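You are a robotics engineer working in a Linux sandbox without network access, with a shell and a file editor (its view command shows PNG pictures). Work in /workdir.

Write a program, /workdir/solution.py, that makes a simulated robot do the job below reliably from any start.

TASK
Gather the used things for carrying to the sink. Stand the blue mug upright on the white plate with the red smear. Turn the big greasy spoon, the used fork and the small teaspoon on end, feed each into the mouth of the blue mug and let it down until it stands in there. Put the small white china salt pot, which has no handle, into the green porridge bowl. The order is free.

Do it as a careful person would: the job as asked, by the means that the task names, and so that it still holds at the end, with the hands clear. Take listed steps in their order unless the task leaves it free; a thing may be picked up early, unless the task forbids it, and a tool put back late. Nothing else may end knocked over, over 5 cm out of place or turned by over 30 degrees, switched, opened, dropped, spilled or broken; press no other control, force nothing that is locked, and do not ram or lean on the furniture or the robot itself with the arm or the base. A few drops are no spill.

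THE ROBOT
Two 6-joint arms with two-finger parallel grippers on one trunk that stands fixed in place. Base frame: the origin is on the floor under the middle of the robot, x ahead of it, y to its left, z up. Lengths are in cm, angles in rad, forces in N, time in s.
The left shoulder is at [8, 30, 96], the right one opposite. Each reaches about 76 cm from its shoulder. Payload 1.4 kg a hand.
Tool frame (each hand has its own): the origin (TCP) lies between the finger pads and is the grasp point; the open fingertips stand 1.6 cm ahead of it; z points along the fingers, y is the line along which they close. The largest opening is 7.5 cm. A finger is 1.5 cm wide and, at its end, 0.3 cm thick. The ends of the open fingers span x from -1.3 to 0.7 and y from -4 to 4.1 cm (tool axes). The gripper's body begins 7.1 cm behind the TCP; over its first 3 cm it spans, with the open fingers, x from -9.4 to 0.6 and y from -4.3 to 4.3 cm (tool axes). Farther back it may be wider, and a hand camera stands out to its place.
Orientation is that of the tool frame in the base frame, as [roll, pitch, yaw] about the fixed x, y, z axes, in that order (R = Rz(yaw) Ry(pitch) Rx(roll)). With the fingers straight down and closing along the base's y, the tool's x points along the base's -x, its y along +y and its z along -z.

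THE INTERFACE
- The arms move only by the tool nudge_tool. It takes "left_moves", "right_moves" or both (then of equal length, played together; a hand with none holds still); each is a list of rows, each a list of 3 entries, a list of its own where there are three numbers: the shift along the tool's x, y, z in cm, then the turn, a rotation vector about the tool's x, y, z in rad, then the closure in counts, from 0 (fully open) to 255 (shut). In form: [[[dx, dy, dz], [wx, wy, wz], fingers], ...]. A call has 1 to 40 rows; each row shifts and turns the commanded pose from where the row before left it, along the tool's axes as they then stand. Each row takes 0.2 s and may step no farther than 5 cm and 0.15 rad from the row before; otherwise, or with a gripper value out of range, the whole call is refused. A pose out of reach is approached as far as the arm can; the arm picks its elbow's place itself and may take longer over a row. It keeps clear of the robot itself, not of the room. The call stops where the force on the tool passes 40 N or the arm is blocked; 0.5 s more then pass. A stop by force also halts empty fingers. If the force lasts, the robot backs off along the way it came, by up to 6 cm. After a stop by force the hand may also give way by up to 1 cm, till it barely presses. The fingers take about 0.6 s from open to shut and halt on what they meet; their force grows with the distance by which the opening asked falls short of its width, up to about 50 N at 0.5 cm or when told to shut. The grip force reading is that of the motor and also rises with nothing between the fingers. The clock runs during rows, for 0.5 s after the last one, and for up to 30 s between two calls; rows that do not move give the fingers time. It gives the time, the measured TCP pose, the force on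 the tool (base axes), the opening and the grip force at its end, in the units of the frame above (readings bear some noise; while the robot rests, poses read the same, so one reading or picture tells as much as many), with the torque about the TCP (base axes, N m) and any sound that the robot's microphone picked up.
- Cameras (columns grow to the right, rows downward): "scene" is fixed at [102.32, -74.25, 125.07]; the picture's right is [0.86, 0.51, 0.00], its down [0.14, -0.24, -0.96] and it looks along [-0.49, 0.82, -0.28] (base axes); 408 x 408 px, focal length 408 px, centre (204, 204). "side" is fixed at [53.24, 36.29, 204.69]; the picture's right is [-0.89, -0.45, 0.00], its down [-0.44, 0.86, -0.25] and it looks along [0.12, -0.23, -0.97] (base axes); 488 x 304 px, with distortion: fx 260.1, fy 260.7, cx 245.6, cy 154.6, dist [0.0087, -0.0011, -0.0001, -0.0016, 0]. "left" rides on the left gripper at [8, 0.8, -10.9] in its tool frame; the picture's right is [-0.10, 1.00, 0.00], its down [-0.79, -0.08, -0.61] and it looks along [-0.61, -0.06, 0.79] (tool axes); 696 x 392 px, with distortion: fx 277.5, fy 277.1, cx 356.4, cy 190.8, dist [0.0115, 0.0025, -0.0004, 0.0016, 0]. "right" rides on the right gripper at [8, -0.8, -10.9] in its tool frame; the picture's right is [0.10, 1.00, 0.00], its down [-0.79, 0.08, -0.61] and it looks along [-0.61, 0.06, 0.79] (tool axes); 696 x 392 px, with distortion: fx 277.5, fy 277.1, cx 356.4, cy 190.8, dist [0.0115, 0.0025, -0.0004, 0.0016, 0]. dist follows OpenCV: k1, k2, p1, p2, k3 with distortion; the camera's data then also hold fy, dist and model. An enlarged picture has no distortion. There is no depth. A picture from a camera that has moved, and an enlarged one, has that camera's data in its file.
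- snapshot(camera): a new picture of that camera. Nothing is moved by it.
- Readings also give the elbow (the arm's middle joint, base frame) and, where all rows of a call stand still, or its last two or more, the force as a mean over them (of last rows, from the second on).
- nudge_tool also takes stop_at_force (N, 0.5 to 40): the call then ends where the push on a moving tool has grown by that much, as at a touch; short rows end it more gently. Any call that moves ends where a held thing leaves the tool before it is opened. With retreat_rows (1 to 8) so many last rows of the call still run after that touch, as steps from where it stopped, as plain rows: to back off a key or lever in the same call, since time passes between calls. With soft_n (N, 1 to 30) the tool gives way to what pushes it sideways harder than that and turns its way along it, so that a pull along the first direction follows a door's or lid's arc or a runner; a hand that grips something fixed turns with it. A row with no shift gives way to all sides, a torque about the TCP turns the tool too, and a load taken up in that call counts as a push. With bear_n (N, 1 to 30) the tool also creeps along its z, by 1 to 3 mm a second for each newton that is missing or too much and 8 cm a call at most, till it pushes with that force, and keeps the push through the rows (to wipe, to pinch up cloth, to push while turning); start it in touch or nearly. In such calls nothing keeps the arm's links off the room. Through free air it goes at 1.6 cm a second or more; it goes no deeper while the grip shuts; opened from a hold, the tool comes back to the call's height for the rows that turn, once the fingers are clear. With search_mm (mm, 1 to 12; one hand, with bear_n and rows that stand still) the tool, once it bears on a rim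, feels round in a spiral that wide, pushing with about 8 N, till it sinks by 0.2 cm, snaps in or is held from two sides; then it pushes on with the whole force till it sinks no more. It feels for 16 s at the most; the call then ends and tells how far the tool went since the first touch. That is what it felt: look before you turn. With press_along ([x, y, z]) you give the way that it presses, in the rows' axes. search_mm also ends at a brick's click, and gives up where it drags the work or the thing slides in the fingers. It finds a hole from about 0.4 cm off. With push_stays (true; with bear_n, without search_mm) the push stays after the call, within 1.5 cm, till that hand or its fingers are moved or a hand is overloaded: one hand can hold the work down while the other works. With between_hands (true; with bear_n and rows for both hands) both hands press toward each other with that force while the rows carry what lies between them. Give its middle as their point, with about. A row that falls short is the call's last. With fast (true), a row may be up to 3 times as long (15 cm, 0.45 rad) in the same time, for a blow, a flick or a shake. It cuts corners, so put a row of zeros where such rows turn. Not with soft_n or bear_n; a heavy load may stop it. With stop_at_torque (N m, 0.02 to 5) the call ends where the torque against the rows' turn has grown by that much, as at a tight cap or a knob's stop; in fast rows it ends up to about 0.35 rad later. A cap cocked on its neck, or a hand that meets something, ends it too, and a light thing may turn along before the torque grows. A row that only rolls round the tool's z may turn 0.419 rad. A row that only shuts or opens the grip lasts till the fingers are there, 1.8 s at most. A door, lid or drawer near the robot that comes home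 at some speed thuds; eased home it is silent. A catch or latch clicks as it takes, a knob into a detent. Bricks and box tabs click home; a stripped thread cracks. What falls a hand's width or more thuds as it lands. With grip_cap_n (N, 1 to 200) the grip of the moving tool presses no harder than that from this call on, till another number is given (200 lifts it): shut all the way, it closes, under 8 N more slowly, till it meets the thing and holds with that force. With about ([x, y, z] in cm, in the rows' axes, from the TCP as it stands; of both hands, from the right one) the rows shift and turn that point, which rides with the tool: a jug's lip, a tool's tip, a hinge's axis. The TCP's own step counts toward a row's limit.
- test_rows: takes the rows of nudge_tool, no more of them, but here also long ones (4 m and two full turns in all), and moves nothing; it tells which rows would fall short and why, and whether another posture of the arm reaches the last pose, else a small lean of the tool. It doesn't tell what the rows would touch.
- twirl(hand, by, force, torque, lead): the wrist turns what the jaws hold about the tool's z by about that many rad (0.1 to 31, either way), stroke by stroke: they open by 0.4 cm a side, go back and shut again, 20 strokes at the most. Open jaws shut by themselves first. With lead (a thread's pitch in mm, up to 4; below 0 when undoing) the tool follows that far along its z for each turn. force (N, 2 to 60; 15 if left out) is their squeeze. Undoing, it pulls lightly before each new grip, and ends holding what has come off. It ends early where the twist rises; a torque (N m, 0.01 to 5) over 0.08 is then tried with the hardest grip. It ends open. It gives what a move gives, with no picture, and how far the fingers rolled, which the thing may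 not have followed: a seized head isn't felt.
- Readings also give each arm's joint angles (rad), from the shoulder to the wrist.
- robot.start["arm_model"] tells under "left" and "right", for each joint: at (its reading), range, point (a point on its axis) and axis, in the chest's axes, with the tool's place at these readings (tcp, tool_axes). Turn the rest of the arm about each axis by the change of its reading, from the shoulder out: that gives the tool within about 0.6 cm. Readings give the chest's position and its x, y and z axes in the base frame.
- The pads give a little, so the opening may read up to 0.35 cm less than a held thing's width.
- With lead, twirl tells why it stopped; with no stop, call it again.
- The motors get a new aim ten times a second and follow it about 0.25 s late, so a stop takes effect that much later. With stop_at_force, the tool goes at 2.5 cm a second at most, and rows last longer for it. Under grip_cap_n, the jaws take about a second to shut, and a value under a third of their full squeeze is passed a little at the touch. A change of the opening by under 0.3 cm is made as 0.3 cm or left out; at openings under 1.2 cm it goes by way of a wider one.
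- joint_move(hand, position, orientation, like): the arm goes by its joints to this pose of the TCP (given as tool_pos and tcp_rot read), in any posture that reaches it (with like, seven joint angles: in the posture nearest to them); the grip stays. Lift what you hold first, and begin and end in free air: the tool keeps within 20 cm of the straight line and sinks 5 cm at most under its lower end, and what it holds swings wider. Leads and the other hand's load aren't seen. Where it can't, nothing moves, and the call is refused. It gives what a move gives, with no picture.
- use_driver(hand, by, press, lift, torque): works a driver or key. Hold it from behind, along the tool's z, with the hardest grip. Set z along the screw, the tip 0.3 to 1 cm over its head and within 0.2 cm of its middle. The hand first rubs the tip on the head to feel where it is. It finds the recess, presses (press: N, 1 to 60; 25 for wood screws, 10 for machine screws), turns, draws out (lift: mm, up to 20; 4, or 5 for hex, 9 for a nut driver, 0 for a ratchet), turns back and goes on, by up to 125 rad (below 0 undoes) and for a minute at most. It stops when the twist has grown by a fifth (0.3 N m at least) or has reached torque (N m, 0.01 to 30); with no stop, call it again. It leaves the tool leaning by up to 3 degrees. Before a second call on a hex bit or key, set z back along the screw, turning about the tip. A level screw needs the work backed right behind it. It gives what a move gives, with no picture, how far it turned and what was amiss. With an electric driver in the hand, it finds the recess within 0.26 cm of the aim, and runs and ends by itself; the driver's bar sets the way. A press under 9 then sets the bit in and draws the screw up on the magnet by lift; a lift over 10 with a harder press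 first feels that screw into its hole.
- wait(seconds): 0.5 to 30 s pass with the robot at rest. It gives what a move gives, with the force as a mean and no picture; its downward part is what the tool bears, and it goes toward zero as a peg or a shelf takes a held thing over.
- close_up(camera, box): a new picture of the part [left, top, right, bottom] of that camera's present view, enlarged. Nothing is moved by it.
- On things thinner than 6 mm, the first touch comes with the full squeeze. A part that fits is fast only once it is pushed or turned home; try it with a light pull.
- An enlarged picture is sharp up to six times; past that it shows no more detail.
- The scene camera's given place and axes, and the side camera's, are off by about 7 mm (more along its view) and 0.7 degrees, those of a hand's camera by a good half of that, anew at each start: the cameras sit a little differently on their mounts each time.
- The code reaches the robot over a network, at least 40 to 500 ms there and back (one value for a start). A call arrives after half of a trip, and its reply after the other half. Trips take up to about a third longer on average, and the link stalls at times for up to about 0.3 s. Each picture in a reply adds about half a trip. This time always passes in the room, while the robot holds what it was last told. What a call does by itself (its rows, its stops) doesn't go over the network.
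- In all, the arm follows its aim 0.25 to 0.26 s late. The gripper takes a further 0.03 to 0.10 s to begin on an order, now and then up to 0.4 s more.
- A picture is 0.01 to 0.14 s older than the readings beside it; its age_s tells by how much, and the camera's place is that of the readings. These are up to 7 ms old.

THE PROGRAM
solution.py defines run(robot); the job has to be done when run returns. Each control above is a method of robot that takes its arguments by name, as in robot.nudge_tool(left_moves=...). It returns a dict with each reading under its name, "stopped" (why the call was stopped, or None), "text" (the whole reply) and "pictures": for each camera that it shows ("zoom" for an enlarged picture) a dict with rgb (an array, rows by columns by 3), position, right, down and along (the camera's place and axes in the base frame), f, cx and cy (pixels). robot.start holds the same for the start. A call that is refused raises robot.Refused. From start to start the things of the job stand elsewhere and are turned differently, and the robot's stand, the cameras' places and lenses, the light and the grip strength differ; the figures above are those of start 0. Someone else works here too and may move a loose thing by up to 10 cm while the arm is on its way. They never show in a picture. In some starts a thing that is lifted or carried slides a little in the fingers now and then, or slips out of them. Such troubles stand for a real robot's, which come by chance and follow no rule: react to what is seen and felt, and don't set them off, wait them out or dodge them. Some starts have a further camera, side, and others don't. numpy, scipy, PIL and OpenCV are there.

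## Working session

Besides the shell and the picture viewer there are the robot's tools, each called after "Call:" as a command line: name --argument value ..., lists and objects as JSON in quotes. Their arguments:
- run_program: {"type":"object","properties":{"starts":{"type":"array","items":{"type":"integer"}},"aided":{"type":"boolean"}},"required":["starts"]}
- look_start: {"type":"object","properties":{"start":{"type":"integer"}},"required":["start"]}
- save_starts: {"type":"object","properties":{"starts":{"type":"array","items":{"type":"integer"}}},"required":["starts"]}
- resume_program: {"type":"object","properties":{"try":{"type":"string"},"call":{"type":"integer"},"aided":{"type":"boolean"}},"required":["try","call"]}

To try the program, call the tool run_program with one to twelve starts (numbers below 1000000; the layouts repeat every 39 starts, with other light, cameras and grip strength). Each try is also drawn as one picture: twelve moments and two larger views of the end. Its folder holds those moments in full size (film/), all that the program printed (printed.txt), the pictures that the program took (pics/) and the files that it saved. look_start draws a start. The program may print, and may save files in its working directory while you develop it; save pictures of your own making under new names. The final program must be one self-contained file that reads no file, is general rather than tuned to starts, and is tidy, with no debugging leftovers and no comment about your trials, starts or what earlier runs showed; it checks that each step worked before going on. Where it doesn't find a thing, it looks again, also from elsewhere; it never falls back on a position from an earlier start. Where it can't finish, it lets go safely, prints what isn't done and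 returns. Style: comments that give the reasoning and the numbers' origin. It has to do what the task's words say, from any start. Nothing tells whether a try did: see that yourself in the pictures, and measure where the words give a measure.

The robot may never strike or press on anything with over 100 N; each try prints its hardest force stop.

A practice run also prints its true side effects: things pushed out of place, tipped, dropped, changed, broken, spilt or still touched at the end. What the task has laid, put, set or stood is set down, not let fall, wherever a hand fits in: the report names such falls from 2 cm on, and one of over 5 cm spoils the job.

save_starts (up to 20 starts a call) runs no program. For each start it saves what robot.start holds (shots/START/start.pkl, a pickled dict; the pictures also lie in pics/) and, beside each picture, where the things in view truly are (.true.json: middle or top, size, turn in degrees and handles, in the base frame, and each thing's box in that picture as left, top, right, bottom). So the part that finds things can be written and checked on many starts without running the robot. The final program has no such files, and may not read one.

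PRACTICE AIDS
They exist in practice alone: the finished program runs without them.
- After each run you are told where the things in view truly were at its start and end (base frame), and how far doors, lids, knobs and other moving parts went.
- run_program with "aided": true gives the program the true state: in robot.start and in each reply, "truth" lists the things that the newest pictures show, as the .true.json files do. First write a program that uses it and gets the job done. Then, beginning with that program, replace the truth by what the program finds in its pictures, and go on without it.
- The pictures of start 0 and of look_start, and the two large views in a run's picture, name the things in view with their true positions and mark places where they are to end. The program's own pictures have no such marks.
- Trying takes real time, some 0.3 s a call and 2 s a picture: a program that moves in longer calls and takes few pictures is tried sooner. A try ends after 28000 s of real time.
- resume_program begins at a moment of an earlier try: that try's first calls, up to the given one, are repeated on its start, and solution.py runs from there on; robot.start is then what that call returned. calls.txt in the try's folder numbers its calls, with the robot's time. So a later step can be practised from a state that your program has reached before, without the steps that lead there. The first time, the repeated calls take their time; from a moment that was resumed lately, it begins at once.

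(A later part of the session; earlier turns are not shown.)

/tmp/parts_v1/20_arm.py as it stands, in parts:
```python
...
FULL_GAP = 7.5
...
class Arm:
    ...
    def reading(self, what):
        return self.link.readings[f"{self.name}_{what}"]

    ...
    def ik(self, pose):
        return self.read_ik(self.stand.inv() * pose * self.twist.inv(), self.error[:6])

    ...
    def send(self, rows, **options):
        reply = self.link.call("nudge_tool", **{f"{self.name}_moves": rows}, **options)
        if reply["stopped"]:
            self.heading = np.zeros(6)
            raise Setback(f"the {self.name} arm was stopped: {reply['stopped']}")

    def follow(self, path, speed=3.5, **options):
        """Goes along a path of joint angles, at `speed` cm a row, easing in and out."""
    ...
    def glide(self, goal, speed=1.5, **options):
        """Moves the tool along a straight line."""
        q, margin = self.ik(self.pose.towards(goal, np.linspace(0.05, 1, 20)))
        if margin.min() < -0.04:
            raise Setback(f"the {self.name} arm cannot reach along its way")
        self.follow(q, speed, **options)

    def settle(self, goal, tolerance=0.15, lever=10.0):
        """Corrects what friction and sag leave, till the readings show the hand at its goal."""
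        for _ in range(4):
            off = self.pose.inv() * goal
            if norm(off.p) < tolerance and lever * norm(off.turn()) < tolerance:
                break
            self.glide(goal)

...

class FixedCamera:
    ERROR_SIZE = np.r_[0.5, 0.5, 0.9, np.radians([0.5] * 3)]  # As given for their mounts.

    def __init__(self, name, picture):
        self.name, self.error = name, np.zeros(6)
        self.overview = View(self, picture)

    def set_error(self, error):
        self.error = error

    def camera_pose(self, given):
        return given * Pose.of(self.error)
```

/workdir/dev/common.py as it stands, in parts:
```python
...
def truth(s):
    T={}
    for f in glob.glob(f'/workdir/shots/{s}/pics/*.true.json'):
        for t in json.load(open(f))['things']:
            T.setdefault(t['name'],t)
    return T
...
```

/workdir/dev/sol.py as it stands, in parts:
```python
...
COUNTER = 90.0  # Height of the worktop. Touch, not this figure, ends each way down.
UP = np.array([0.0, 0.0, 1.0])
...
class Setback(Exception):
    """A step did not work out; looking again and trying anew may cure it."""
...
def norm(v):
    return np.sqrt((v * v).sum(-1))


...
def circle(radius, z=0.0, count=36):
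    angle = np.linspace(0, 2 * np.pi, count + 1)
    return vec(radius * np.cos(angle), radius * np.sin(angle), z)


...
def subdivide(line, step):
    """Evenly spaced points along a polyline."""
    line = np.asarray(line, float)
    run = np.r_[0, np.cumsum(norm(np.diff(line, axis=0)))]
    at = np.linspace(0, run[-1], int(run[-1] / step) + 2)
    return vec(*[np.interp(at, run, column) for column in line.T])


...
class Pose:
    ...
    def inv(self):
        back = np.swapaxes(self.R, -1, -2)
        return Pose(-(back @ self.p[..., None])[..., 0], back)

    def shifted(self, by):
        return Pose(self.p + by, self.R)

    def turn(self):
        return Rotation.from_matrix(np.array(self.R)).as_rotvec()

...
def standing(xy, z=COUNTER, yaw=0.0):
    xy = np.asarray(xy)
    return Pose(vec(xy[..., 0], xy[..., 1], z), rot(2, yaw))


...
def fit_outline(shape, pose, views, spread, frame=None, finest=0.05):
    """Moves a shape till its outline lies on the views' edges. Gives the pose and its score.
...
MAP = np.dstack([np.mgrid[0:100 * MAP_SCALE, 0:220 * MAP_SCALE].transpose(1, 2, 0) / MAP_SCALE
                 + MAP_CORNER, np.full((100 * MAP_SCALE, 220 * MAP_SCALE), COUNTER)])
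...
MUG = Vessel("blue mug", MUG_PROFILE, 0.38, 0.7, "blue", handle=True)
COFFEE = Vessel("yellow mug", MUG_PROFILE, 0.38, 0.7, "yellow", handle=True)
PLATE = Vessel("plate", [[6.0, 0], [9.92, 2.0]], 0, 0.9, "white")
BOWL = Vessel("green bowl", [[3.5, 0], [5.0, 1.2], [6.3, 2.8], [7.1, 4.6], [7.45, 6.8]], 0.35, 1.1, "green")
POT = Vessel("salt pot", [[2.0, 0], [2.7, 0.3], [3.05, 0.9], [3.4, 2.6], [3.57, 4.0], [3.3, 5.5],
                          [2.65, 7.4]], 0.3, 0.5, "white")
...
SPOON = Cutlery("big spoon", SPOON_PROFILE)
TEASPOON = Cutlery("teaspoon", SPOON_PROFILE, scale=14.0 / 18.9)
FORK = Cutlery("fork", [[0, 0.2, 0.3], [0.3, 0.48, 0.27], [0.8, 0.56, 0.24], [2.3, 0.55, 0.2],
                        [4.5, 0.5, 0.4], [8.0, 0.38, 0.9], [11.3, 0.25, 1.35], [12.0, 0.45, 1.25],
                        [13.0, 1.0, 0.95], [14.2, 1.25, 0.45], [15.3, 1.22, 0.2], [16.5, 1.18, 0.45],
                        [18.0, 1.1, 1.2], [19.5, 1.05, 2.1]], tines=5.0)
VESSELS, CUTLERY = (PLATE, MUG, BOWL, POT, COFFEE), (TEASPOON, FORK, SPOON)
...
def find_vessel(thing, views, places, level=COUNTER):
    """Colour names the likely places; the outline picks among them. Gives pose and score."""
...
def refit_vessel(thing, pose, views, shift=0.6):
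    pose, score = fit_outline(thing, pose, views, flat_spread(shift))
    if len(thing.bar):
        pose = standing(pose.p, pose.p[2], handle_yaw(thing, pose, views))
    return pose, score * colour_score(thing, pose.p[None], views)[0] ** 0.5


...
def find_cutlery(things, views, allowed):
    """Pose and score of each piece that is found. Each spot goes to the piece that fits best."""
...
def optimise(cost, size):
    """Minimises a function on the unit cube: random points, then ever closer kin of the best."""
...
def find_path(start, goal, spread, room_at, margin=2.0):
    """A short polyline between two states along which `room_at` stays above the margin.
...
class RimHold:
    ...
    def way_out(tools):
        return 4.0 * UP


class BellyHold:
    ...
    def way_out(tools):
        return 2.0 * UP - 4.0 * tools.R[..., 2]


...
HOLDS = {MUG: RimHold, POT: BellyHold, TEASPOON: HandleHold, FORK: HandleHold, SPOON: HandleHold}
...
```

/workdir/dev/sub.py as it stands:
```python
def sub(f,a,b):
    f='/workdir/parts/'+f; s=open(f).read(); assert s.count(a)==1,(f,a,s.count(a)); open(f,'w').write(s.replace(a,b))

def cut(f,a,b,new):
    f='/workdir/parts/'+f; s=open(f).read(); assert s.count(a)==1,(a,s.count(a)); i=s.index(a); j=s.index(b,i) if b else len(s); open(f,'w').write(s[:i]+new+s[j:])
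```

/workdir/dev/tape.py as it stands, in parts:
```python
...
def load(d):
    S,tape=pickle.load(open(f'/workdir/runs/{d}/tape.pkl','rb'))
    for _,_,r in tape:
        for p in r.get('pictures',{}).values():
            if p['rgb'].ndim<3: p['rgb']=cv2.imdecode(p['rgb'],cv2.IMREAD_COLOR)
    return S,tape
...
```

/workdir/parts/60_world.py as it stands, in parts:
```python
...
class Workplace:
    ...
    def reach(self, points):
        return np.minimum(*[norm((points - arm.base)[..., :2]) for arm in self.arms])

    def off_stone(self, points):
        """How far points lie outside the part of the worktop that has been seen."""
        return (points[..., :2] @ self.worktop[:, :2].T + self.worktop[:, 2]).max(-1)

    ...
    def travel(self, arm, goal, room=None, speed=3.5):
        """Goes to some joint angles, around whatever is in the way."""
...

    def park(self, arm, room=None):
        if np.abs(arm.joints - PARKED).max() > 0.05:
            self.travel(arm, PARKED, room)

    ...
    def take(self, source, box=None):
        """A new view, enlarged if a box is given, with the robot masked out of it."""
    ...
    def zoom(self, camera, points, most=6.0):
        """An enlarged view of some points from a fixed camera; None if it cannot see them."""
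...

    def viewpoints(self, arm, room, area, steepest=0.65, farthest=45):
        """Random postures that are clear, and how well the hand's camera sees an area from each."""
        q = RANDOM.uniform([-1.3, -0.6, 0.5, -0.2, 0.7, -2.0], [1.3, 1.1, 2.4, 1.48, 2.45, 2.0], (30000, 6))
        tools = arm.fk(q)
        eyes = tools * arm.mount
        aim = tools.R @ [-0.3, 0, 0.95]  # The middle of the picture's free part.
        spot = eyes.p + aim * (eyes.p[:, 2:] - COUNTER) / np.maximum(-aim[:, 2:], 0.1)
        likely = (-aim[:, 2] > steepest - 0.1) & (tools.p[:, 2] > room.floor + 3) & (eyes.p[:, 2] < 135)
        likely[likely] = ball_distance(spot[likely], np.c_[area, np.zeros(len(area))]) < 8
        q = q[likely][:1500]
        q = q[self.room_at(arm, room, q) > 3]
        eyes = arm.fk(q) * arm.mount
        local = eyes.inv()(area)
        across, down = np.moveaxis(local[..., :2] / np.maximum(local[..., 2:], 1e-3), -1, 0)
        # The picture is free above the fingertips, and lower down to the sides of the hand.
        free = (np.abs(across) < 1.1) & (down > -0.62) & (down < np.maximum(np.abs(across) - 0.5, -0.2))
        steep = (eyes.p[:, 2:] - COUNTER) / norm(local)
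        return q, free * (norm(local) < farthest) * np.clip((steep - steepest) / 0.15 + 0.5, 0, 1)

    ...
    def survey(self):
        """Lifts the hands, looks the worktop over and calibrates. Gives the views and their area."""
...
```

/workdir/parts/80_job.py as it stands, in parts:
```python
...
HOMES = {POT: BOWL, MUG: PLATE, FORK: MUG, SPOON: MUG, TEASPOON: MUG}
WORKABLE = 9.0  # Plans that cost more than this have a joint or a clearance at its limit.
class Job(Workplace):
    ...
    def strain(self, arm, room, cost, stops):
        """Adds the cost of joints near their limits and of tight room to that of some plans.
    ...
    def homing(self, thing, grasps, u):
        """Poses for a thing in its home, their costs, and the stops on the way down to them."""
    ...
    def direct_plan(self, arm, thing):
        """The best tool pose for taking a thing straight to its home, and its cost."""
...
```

```bash
cd /workdir/dev && cat >> ../parts/80_job.py <<'E'

    def homing_plan(self, arm, thing):
        """The best pose in its home for the thing that an arm holds."""
        room = self.room(arm)

        def cost(u):
            return self.strain(arm, room, *self.homing(thing, arm.grasp, u)[1:])

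        u, total = optimise(cost, 5)
        if total > WORKABLE:
            raise Setback(f"the {thing.name} cannot be put in as it is held")
        return self.homing(thing, arm.grasp, u[None])[0][0]

    # ---- doing

    def pick_up(self, arm, thing, tool):
        hold, pose = HOLDS[thing], self.poses[thing]
        arm.open_to(hold.opening)
        self.travel(arm, arm.ik(tool.shifted(hold.way_out(tool)))[0])
        seen, score = self.refit(thing, self.glance(thing, pose, [arm]))
        if thing in VESSELS:
            tool = tool.shifted(seen.p - pose.p)
        else:
            tool = seen * pose.inv() * tool
        self.poses[thing] = seen
        arm.settle(tool.shifted(hold.way_out(tool)))
        if thing in VESSELS:
            arm.glide(tool, 1.0)
            arm.settle(tool)
            arm.open_to(0)
        else:
            arm.glide(tool.shifted(UP), 1.0)
            arm.settle(tool.shifted(UP))
            arm.touch_down(2, 1.0, then=[1.8, 1.8, 1.8, 0, 0, 0, 0])
        if not hold.widths[0] < arm.gap < hold.widths[1]:
            raise Setback(f"the {thing.name} is not between the jaws")
        arm.load, arm.grasp = thing, arm.pose.inv() * self.poses.pop(thing)
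        arm.glide(tool.shifted(hold.lift * UP), 1.0)

    def look_at_load(self, arm):
        thing = arm.load
        pose = arm.pose * arm.grasp
        pose, score = fit_outline(thing, pose, self.glance(thing, pose, [arm]), HOLDS[thing].slack, arm.pose)
        arm.grasp = arm.pose.inv() * pose
        return score

    def put_in(self, arm):
        thing = arm.load
        home = HOMES[thing]
        rise = (home.height - home.floor + 2) * UP
        self.look_at_load(arm)
        self.carry(arm, self.homing_plan(arm, thing).shifted(rise))
        self.poses[home], score = self.refit(home, self.glance(home, self.poses[home], [arm]))
        self.look_at_load(arm)
        goal = self.homing_plan(arm, thing)
        self.carry(arm, goal.shifted(rise))
        tool = goal * arm.grasp.inv()
        arm.settle(tool.shifted(rise))
        last = 1.0 if thing in VESSELS else 3.0
        arm.glide(tool.shifted(last * UP), 1.0)
        arm.settle(tool.shifted(last * UP))
        arm.touch_down(2 if thing in VESSELS else 1, last)
        self.poses[thing] = arm.pose * arm.grasp
        arm.load = None
        arm.open_to(HOLDS[thing].opening)
        arm.glide(arm.pose.shifted(4 * UP), 1.0)
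E
python3 - <<'E'
from sub import *
cut('20_arm.py','    def settle(','\n\nclass FixedCamera','''    def settle(self, goal):
        """Corrects what friction and sag leave, till the readings show the hand at its goal."""
        for _ in range(4):
            off = self.pose.inv() * goal
            if norm(off.p) < 0.15 and norm(off.turn()) < 0.012:
                break
            # A joint that is nearly there is left alone, or it would only jump to the other side.
            q = self.ik(goal)[0]
            self.follow(np.where(np.abs(q - self.joints) > 0.0015, q, self.joints), 1.0)

    def still(self, gap):
        self.closure = int(np.clip(round(255 * (1 - gap / FULL_GAP)), 0, 255))
        return [[0, 0, 0], [0, 0, 0], self.closure]

    def open_to(self, gap):
        self.send([self.still(gap), self.still(gap)])

    def touch_down(self, force, distance, then=()):
        """Sinks till it bears on something some way below, then moves the jaws to the given gaps."""
        rows = [[[0, 0, 0], [0, 0, 0], self.closure]] * int(4 + distance / 0.3)  # 1.6 cm/s in free air.
        self.send(rows + [self.still(gap) for gap in then], bear_n=force,
                  press_along=(-UP @ self.pose.R).tolist())
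        self.heading = np.zeros(6)
''')
sub('60_world.py','''    def park(self, arm, room=None):''','''    def carry(self, arm, goal):
        """Takes the load to a pose. China goes by a way on which it stays upright."""
        if arm.load in CUTLERY:
            return self.travel(arm, arm.ik(goal * arm.grasp.inv())[0])
        room, start = self.room(arm), arm.pose * arm.grasp

        def solve(states):  # The load's place, and its turn at a lever of 15 cm.
            turned = Pose(states[:, :3], Rotation.from_rotvec(states[:, 3:] / 15).as_matrix() @ start.R)
            return arm.ik(turned * arm.grasp.inv())

        def room_at(states):
            q, margin = solve(states)
            return np.minimum(self.room_at(arm, room, q), 2 + 100 * margin)

        path = find_path(np.r_[start.p, 0, 0, 0], np.r_[goal.p, 15 * (goal * start.inv()).turn()],
                         np.array([10, 10, 5, 0, 0, 4]), room_at)
        arm.follow(solve(subdivide(path, 0.5))[0], 2.5)

    def park(self, arm, room=None):''')
sub('60_world.py','''    def viewpoints(self''','''    def glance(self, thing, pose, arms):
        """Views of a thing from the fixed cameras and from some hands, as they stand."""
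        around = np.vstack([pose(thing.hull) + way for way in circle(3.0, 0, 4)])
        views = [self.zoom(camera, around) for camera in self.cameras] + [self.take(arm) for arm in arms]
        return [view for view in views if view]

    def refit(self, thing, views):
        """The pose of a thing that is still about where it was, and its score."""
        if thing in VESSELS:
            return refit_vessel(thing, self.poses[thing], views, 1.5)
        return fit_outline(thing, self.poses[thing], views, [0.8, 0.8, 0, 0, 0, 0.06])

    def viewpoints(self''')
E
cat > wrap.py <<'E'


# ======== development wrapper ========
import pickle, time, traceback, os
LOG = open('log.txt', 'w', buffering=1)
np.set_printoptions(suppress=True, linewidth=200)
def log(*a):
    print(*[np.round(x, 2) if isinstance(x, (float, np.ndarray, np.floating)) else x for x in a], file=LOG)
class Recorder:
    def __init__(self, robot, drop=(), start=None, offset=0):
        self.robot, self.Refused, self.tape, self.truth, self.offset = robot, robot.Refused, [], {}, offset
        start = start or robot.start
        self.start = dict(start); self.start['pictures'] = {k: v for k, v in start['pictures'].items() if k not in drop}
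        self.note(robot.start)
    def note(self, r):
        for t in r.get('truth') or []: self.truth[t['name']] = t
    def __getattr__(self, name):
        def call(**k):
            try: r = getattr(self.robot, name)(**k)
            except self.Refused as e:
                log('   REFUSED', name, e); self.offset += 1; raise
            self.tape.append((name, k, r)); self.note(r)
            odd = [l[:150] for l in r['text'].split('\n') if ':' not in l[:24] and 'joints allow' not in l and name == 'nudge_tool']
            if odd or r['stopped']: log('   !!', self.n(), r['stopped'], odd)
            return r
        return call
    def n(self): return len(self.tape) + self.offset
    def save(self):
        for _, _, r in self.tape:
            for p in r.get('pictures', {}).values(): p['rgb'] = cv2.imencode('.png', p['rgb'])[1]
        pickle.dump((self.start, self.tape), open('tape.pkl', 'wb'))
ALL = {t.name: t for t in VESSELS + CUTLERY}
NAMES = {MUG:'used mug',PLATE:'used side plate',BOWL:'porridge bowl',POT:'china salt pot',COFFEE:'mug of coffee',SPOON:'greasy spoon',FORK:'used fork',TEASPOON:'teaspoon'}
def ps(p): return '[%.2f %.2f %.2f y%.0f t%.1f]' % (*p.p, np.degrees(p.yaw), np.degrees(p.tilt))
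def fmt(x):
    if isinstance(x, Pose): return ps(x) if x.p.ndim == 1 else 'poses'
    if hasattr(x, 'name'): return x.name
    if isinstance(x, (tuple, list)): return '(' + ' '.join(fmt(y) for y in x[:6]) + ')'
    if isinstance(x, dict): return '{' + ' '.join(fmt(k) + ':' + fmt(v) for k, v in x.items()) + '}'
    if isinstance(x, (float, np.floating)): return '%.2f' % x
    if isinstance(x, np.ndarray): return str(np.round(x, 2)) if x.size < 10 else 'arr'
    if isinstance(x, View): return x.source.name
    if isinstance(x, (int, str, bool, np.bool_)) or x is None: return str(x)
    return type(x).__name__
DEPTH = [0]; REC = [None]
def traced(cls, *names, after=None):
    for name in names:
        def make(f, name):
            def g(self, *a, **k):
                d = '  ' * DEPTH[0]; DEPTH[0] += 1; n0 = REC[0].n()
                try: r = f(self, *a, **k)
                except Setback as e:
                    log(d + '%d %s%s SETBACK %s' % (n0, name, fmt(a), e)); raise
                finally: DEPTH[0] -= 1
                log(d + '%d-%d %s%s%s %s' % (n0, REC[0].n(), name, fmt(a), '' if r is None else ' -> ' + fmt(r), after(self, *a) if after else ''))
                return r
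            return g
        if hasattr(cls, name): setattr(cls, name, make(getattr(cls, name), name))
def checkpoint(w, tag=''):
    skip = ('link', 'arms', 'cameras', 'places')
    def enc(x):
        if isinstance(x, Pose): return ('P', np.array(x.p), np.array(x.R))
        if isinstance(x, (Vessel, Cutlery)): return ('T', x.name)
        if isinstance(x, dict): return ('D', [(enc(k), enc(v)) for k, v in x.items()])
        if isinstance(x, (list, set)): return ('L' if isinstance(x, list) else 'S', [enc(v) for v in x])
        return ('V', x)
    st = dict(w=enc({k: v for k, v in vars(w).items() if k not in skip}), start=REC[0].start, n=REC[0].n(), readings={k: v for k, v in w.link.readings.items() if k != 'pictures'},
              src={s.name: enc({k: v for k, v in vars(s).items() if k not in ('link', 'overview')}) for s in w.arms + w.cameras})
    pickle.dump(st, open('ck_%d.pkl' % REC[0].n(), 'wb')); log('CHECKPOINT', REC[0].n(), tag)
def restore(robot, path):
    st = pickle.load(open(path, 'rb'))
    def dec(x):
        return {'P': lambda: Pose(x[1], x[2]), 'T': lambda: ALL[x[1]], 'D': lambda: {dec(k): dec(v) for k, v in x[1]}, 'L': lambda: [dec(v) for v in x[1]], 'S': lambda: {dec(v) for v in x[1]}, 'V': lambda: x[1]}[x[0]]()
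    REC[0] = rec = Recorder(robot, start=st['start'], offset=st['n']); w = Job(rec); vars(w).update(dec(st['w']))
    for s in w.arms + w.cameras: vars(s).update(dec(st['src'][s.name]))
    w.link.readings = st['readings']
    return w
def truth_of(thing):
    t = REC[0].truth.get(NAMES[thing])
    return '' if not t else 'TRUE %s y%s t%s' % (t['centre'], t['yaw'], t.get('tilt'))
traced(Arm, 'settle', 'touch_down', 'open_to', after=lambda s, *a: 'at %s gap %.2f F%s' % (ps(s.pose), s.gap, np.array(s.reading('contact_force'))))
traced(Job, 'direct_plan', 'homing_plan', 'refit', 'carry', 'pick_up', 'put_in', 'survey')
traced(Job, 'look_at_load', after=lambda s, arm: 'grasp p%s r%s load %s gap %.2f %s' % (arm.grasp.p.round(2), np.degrees(arm.grasp.turn()).round(), ps(arm.pose * arm.grasp), arm.gap, truth_of(arm.load)))
E
cat > exp6.py <<'E'
def run(robot):
    REC[0] = rec = Recorder(robot)
    try:
        w = Job(rec)
        views, area = w.survey()
        pl = w.places[w.off_stone(w.places) < 7]
        for th in (PLATE, MUG, BOWL, COFFEE, POT):
            p, sc = find_vessel(th, views, pl); w.poses[th] = p; log(th.name, p.p, sc); pl = pl[norm(pl - p.p) > th.radius + 2]
        for th, (p, sc) in find_cutlery(CUTLERY, views, (w.off_stone(MAP) < 7) & (w.reach(MAP) < 76)).items():
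            w.poses[th] = p; log(th.name, p.p, sc)
        for th in HOMES:
            checkpoint(w, th.name)
            plans = [w.direct_plan(a, th) for a in w.arms]; k = int(plans[1][0] < plans[0][0]); arm = w.arms[k]
            w.pick_up(arm, th, plans[k][1]); w.put_in(arm)
            if th in VESSELS: w.poses[th] = standing(w.poses[th].p, COUNTER + HOMES[th].floor, w.poses[th].yaw)
            else: del w.poses[th]
            w.park(arm)
            if th in VESSELS: w.poses[th] = w.refit(th, w.glance(th, w.poses[th], []))[0]
            else: w.glance(MUG, w.poses[MUG].shifted(5 * UP), [])
            log(truth_of(th))
    except Exception:
        log(traceback.format_exc())
    rec.save()
E
./build.sh exp6.py
```

```text
(no output)
```

Call:
run_program --starts '[26]' --aided true

```text
start 26: the program ran to its end; ended at 293 s after 167 calls; force stops 0; side effects: mug dirty tipped; plate dirty was pushed out of place; picture: runs/010_start26/film.png
truly, at the start (base frame, cm): used mug middle [65.7, -16.5, 94.7], turned -30.0 degrees; used side plate middle [48.2, 4.0, 91.0], turned -4.0 degrees; greasy spoon middle [49.2, -20.0, 90.9], turned -120.0 degrees; mug dirty top [64.1, -15.6, 90.7], turned -30.0 degrees; teaspoon middle [37.1, -26.4, 90.7], turned -66.0 degrees; used fork middle [50.1, 18.7, 91.1], turned -178.0 degrees; china salt pot middle [41.0, 29.5, 93.7], turned -103.0 degrees; porridge bowl middle [62.9, 36.9, 93.4], turned -16.0 degrees; top drawer middle [57.5, -36.6, 77.4], slid to 0.0 (shut 0.0, open 42.0); dish brush middle [62.2, -50.0, 92.0], turned -86.0 degrees; second drawer middle [57.4, -36.6, 60.9], slid to 0.0 (shut 0.0, open 42.0)
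truly, at the end (base frame, cm): used mug middle [48.7, -10.8, 93.1], turned -16.0 degrees; used side plate middle [47.5, 5.0, 91.0], turned -38.0 degrees; greasy spoon middle [50.8, -21.5, 90.9], turned -141.0 degrees; mug dirty top [48.2, -6.5, 93.8], turned -16.0 degrees; teaspoon middle [37.1, -26.4, 90.7], turned -66.0 degrees; used fork middle [44.2, 7.4, 91.5], turned -30.0 degrees; china salt pot middle [63.4, 36.8, 94.5], turned -56.0 degrees; porridge bowl middle [62.9, 36.9, 93.4], turned -16.0 degrees; tomato middle [84.4, -15.2, 92.6]; dish brush middle [62.2, -50.0, 92.0], turned -86.0 degrees; kettle switch middle [83.3, -1.7, 93.8], turned to 0.0 degrees (shut 0.0, open 14.0); mug of coffee middle [69.0, 16.5, 94.7], turned -120.0 degrees; furred glass middle [89.0, -38.0, 94.6], turned -90.0 degrees
truly, parts that move: top drawer slides from 0 (shut) to 420 (open) mm: 0 at the start, 0 to 0 on the way, 0 at the end; second drawer slides from 0 (shut) to 420 (open) mm: 0 at the start, 0 to 0 on the way, 0 at the end; blender speed dial turns from 0 (shut) to 120 (open) degrees: 0 at the start, 0 to 0 on the way, 0 at the end; dial turns from 0 (shut) to 355 (open) degrees: 0 at the start, 0 to 0 on the way, 0 at the end; kitchen scale tare button slides from 0 (shut) to 2 (open) mm: -0 at the start, -0 to -0 on the way, -0 at the end; kettle switch turns from 0 (shut) to 14 (open) degrees: 0 at the start, 0 to 0 on the way, 0 at the end; kettle lid turns from 0 (shut) to 82 (open) degrees: -0 at the start, -0 to -0 on the way, -0 at the end
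```

```bash
cd /workdir; cat runs/010_start26/log.txt | tr -s ' ' | cut -c1-220
```

```text
0-40 survey() -> ((scene side side side side left) arr) 
plate [47.77 4.15 90. ] 0.38
blue mug [ 63.65 -15.46 90. ] 0.51
green bowl [62.62 37.05 90. ] 0.38
yellow mug [69.47 18.02 90. ] 0.51
salt pot [40.66 29.65 90. ] 0.47
teaspoon [ 36.67 -26.25 90. ] 0.6
fork [49.75 18.78 90. ] 0.54
big spoon [ 48.67 -20.02 90. ] 0.53
CHECKPOINT 40 salt pot
40-40 direct_plan(left salt pot) -> (1.07 [40.09 30.21 96.20 y136 t125.0] [0.21 0.69 0.14 0.2 0.57 0.54 0.51 0.56 0.6 ]) 
40-40 direct_plan(right salt pot) -> (326.85 [40.67 28.76 96.93 y-89 t104.7] [0.71 0.94 1. 0.42 0. 0.03 1. 0. 0.4 ]) 
 40-41 open_to(7.50) at [21.53 40.78 110.78 y-146 t144.2] gap 7.49 F[0.8 0.1 0.2]
 45-45 refit(salt pot (scene side left)) -> ([40.53 29.71 90.00 y0 t0.0] 0.35) 
 45-49 settle([37.60 32.54 100.49 y136 t125.0]) at [37.71 32.82 100.75 y136 t124.8] gap 7.49 F[ 0.4 -0.4 -1.9]
 50-53 settle([39.96 30.27 96.20 y136 t125.0]) at [40.01 30.24 96.30 y136 t125.1] gap 7.49 F[-3.3 -1.8 -1.1]
 53-54 open_to(0) at [40.00 30.26 96.26 y137 t125.2] gap 6.34 F[-0.8 -0.9 -0.6]
40-55 pick_up(left salt pot [40.09 30.21 96.20 y136 t125.0]) 
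 55-58 look_at_load(left) -> 0.45 grasp p[ 4.57 -0.13 4.2 ] r[ -46. -117. 26.] load [39.89 29.80 92.05 y-1 t1.8] gap 6.34 TRUE [40.4, 29.6, 95.6] y-104.0 t1
 58-58 homing_plan(left salt pot) -> [62.73 36.96 91.19 y52 t1.9] 
 58-59 carry(left [62.73 36.96 98.89 y52 t1.9]) 
 62-62 refit(green bowl (scene side left)) -> ([62.61 36.98 90.00 y0 t0.0] 0.28) 
 62-65 look_at_load(left) -> 0.39 grasp p[ 4.54 -0.08 3.89] r[ -48. -125. 20.] load [62.33 36.74 99.38 y50 t5.9] gap 6.34 TRUE [62.9, 36.4, 102.7] y-52.0 t1
 65-65 homing_plan(left salt pot) -> [62.61 36.98 91.22 y46 t2.4] 
 65-66 carry(left [62.61 36.98 98.92 y46 t2.4]) 
 66-66 settle([62.53 36.99 104.90 y-176 t129.8]) at [62.57 36.97 104.96 y-176 t129.6] gap 6.34 F[-12. -1.7 -7.6]
 67-69 settle([62.53 36.99 98.20 y-176 t129.8]) at [62.59 37.00 98.09 y-176 t129.8] gap 6.34 F[ 4.7 0.4 -1.2]
 69-70 touch_down(2 1.00) at [62.86 37.03 97.35 y-176 t128.7] gap 6.34 F[ 6. -0.1 0.9]
 70-71 open_to(7.50) at [62.98 37.06 97.45 y-176 t128.0] gap 7.49 F[6.2 1.3 0.4]
55-72 put_in(left) 
75-75 refit(salt pot (scene side)) -> ([63.09 36.79 91.10 y46 t0.0] 0.41) 
TRUE [63.4, 36.8, 94.5] y-56.0 t0
CHECKPOINT 75 blue mug
75-75 direct_plan(left blue mug) -> (111.04 [65.54 -12.59 99.50 y155 t110.1] [0.59 1. 1. 0.34 0.49 0.56 0.52 0.6 0.38]) 
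75-75 direct_plan(right blue mug) -> (1.11 [62.16 -12.39 98.61 y-149 t132.4] [0.62 0.58 0.74 0.47 0.5 0.49 0.49 0.49 0.45]) 
 75-76 open_to(3.20) at [21.29 -40.23 110.23 y146 t146.7] gap 3.17 F[0.8 0.5 0.8]
 80-80 refit(blue mug (scene side right)) -> ([63.67 -15.52 90.00 y-28 t0.0] 0.26) 
 80-84 settle([62.18 -12.45 102.61 y-149 t132.4]) at [62.12 -12.32 101.96 y-149 t132.8] gap 3.17 F[ 2. 0.3 -2.3]
 85-89 settle([62.18 -12.45 98.61 y-149 t132.4]) at [62.26 -12.44 99.38 y-148 t131.9] gap 3.17 F[ 0.1 0.6 -0.9]
 89-90 open_to(0) at [62.44 -12.49 99.52 y-148 t131.5] gap 0.58 F[-0.4 -0.5 -0.2]
75-91 pick_up(right blue mug [62.16 -12.39 98.61 y-149 t132.4]) 
 91-94 look_at_load(right) -> 0.37 grasp p[ 6.62 -3.46 6.64] r[ 57. -124. -22.] load [62.84 -15.43 90.47 y-18 t3.0] gap 0.58 TRUE [65.1, -16.1, 94.8] y-20.0 t4
 94-94 homing_plan(right blue mug) -> [47.70 4.12 90.91 y8 t0.3] 
 94-95 carry(right [47.70 4.12 94.01 y8 t0.3]) 
 98-98 refit(plate (scene side right)) -> ([47.97 2.35 90.00 y0 t0.0] 0.04) 
 98-101 look_at_load(right) -> 0.31 grasp p[ 6.55 -3.24 6.61] r[ 57. -123. -20.] load [47.45 3.38 92.87 y9 t1.9] gap 0.58 TRUE [49.8, 3.5, 97.2] y5.0 t3
 101-101 homing_plan(right blue mug) -> [48.05 2.34 90.91 y10 t0.2] 
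 101-102 carry(right [48.05 2.34 94.01 y10 t0.2]) 
 102-105 settle([44.81 4.17 103.13 y-119 t134.1]) at [44.93 4.18 103.05 y-120 t134.1] gap 0.58 F[ 0.2 0. -1.2]
 106-110 settle([44.81 4.17 101.03 y-119 t134.1]) at [44.82 4.25 101.26 y-119 t133.9] gap 0.58 F[-1.5 -0.6 -1.1]
 110-111 touch_down(2 1.00) at [44.88 4.19 101.05 y-119 t133.9] gap 0.58 F[1.3 0.2 2.9]
 111-112 open_to(3.20) at [44.81 4.37 101.04 y-118 t133.6] gap 3.17 F[3.9 1.9 3.1]
91-113 put_in(right) 
116-116 refit(blue mug (scene side)) -> ([47.48 2.88 90.90 y36 t0.0] 0.10) 
TRUE [49.5, 4.0, 96.3] y10.0 t18
CHECKPOINT 116 fork
116-116 direct_plan(left fork) -> (1.48 [52.28 18.90 91.65 y-177 t164.1] [0.44 0.65 0.5 0.69 0.66 0.3 0.53 0.73 0.92]) 
116-116 direct_plan(right fork) -> (60.64 [50.86 18.14 92.06 y162 t133.7] [0.5 0.87 0. 0.75 0.9 0.23 0.76 1. 0.95]) 
 116-117 open_to(2.80) at [21.34 40.81 110.75 y-146 t144.4] gap 2.86 F[-1.6 1.2 -1.7]
 121-121 refit(fork (scene side left)) -> ([49.57 18.70 90.00 y179 t0.0] 0.14) 
 121-125 settle([52.10 18.66 95.65 y179 t164.1]) at [51.99 18.52 96.43 y179 t163.7] gap 2.86 F[-8.8 3. -3.1]
 126-127 settle([52.10 18.66 92.65 y179 t164.1]) at [52.12 18.57 92.62 y179 t164.2] gap 2.86 F[ 2.9 0.2 -0.4]
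 127-128 touch_down(2 1.00) at [52.10 18.89 91.55 y178 t163.1] gap 0.84 F[ 5. -0.3 4.4]
116-129 pick_up(left fork [52.28 18.90 91.65 y-177 t164.1]) 
 129-132 look_at_load(left) -> 0.38 grasp p[ 3.3 -0.47 0.84] r[-161. -2. 18.] load [49.15 18.11 93.46 y175 t18.6] gap 0.82 TRUE [49.6, 18.5, 94.5] y178.0 t2
 132-132 homing_plan(left fork) -> [50.71 2.43 100.34 y-179 t74.0] 
 132-133 carry(left [50.71 2.43 111.14 y-179 t74.0]) 
 136-136 refit(blue mug (scene side left)) -> ([47.86 4.13 90.90 y124 t0.0] 0.02) 
 136-139 look_at_load(left) -> 0.09 grasp p[ 4.2 -0.37 0.94] r[-162. -7. 7.] load [50.78 2.44 109.94 y171 t80.3] gap 0.84 TRUE [53.1, 2.9, 111.1] y-9.0 t110
 139-139 homing_plan(left fork) -> [50.75 4.00 100.50 y-175 t76.5] 
 139-140 carry(left [50.75 4.00 111.30 y-175 t76.5]) 
 140-141 settle([50.73 5.02 115.50 y-148 t100.9]) at [50.78 4.98 115.52 y-147 t100.7] gap 0.84 F[ 2. -1.5 -1.2]
 142-146 settle([50.73 5.02 107.70 y-148 t100.9]) at [50.78 5.06 107.65 y-149 t101.2] gap 0.84 F[ 1.2 -2.1 0.3]
 146-147 touch_down(1 3.00) at [50.86 4.85 104.81 y-145 t100.1] gap 0.84 F[1.3 0.1 1.7]
 147-148 open_to(2.80) at [50.89 4.75 104.96 y-142 t99.5] gap 2.83 F[-0.8 0. 1.9]
129-149 put_in(left) 
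TRUE [44.2, 7.4, 91.5] y-30.0 t179
CHECKPOINT 152 big spoon
152-152 direct_plan(left big spoon) -> (47.70 [50.47 -15.53 92.02 y37 t131.1] [0.4 0.9 1. 0.36 0.85 0.35 0.98 0.44 0.92]) 
152-152 direct_plan(right big spoon) -> (1.16 [49.91 -17.84 91.65 y-120 t169.8] [0.45 0.6 0.51 0.95 0.48 0.82 0.54 0.5 0.08]) 
 152-153 open_to(2.80) at [21.35 -40.08 110.48 y146 t145.8] gap 2.76 F[1.9 0.6 2.9]
 157-157 refit(big spoon (scene side right)) -> ([48.96 -21.23 90.00 y-121 t0.0] 0.14) 
 157-161 settle([50.24 -19.07 95.65 y-121 t169.8]) at [50.09 -19.06 95.91 y-120 t169.8] gap 2.76 F[-0.8 0.7 -1.6]
 162-166 settle([50.24 -19.07 92.65 y-121 t169.8]) at [50.30 -19.10 92.76 y-121 t169.6] gap 2.76 F[5.9 1.3 3.8]
 166-167 touch_down(2 1.00) at [49.89 -19.14 91.60 y-121 t170.3] gap 0.00 F[3.6 0.4 4.9]
152 pick_up(right big spoon [49.91 -17.84 91.65 y-120 t169.8]) SETBACK the big spoon is not between the jaws
Traceback (most recent call last):
 File "solution.py", line 1596, in run
 w.pick_up(arm, th, plans[k][1]); w.put_in(arm)
 ~~~~~~~~~^^^^^^^^^^^^^^^^^^^^^^
 File "solution.py", line 1550, in g
 try: r = f(self, *a, **k)
 ~^^^^^^^^^^^^^^^
 File "solution.py", line 1469, in pick_up
 raise Setback(f"the {thing.name} is not between the jaws")
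<run_path>.Setback: the big spoon is not between the jaws
```

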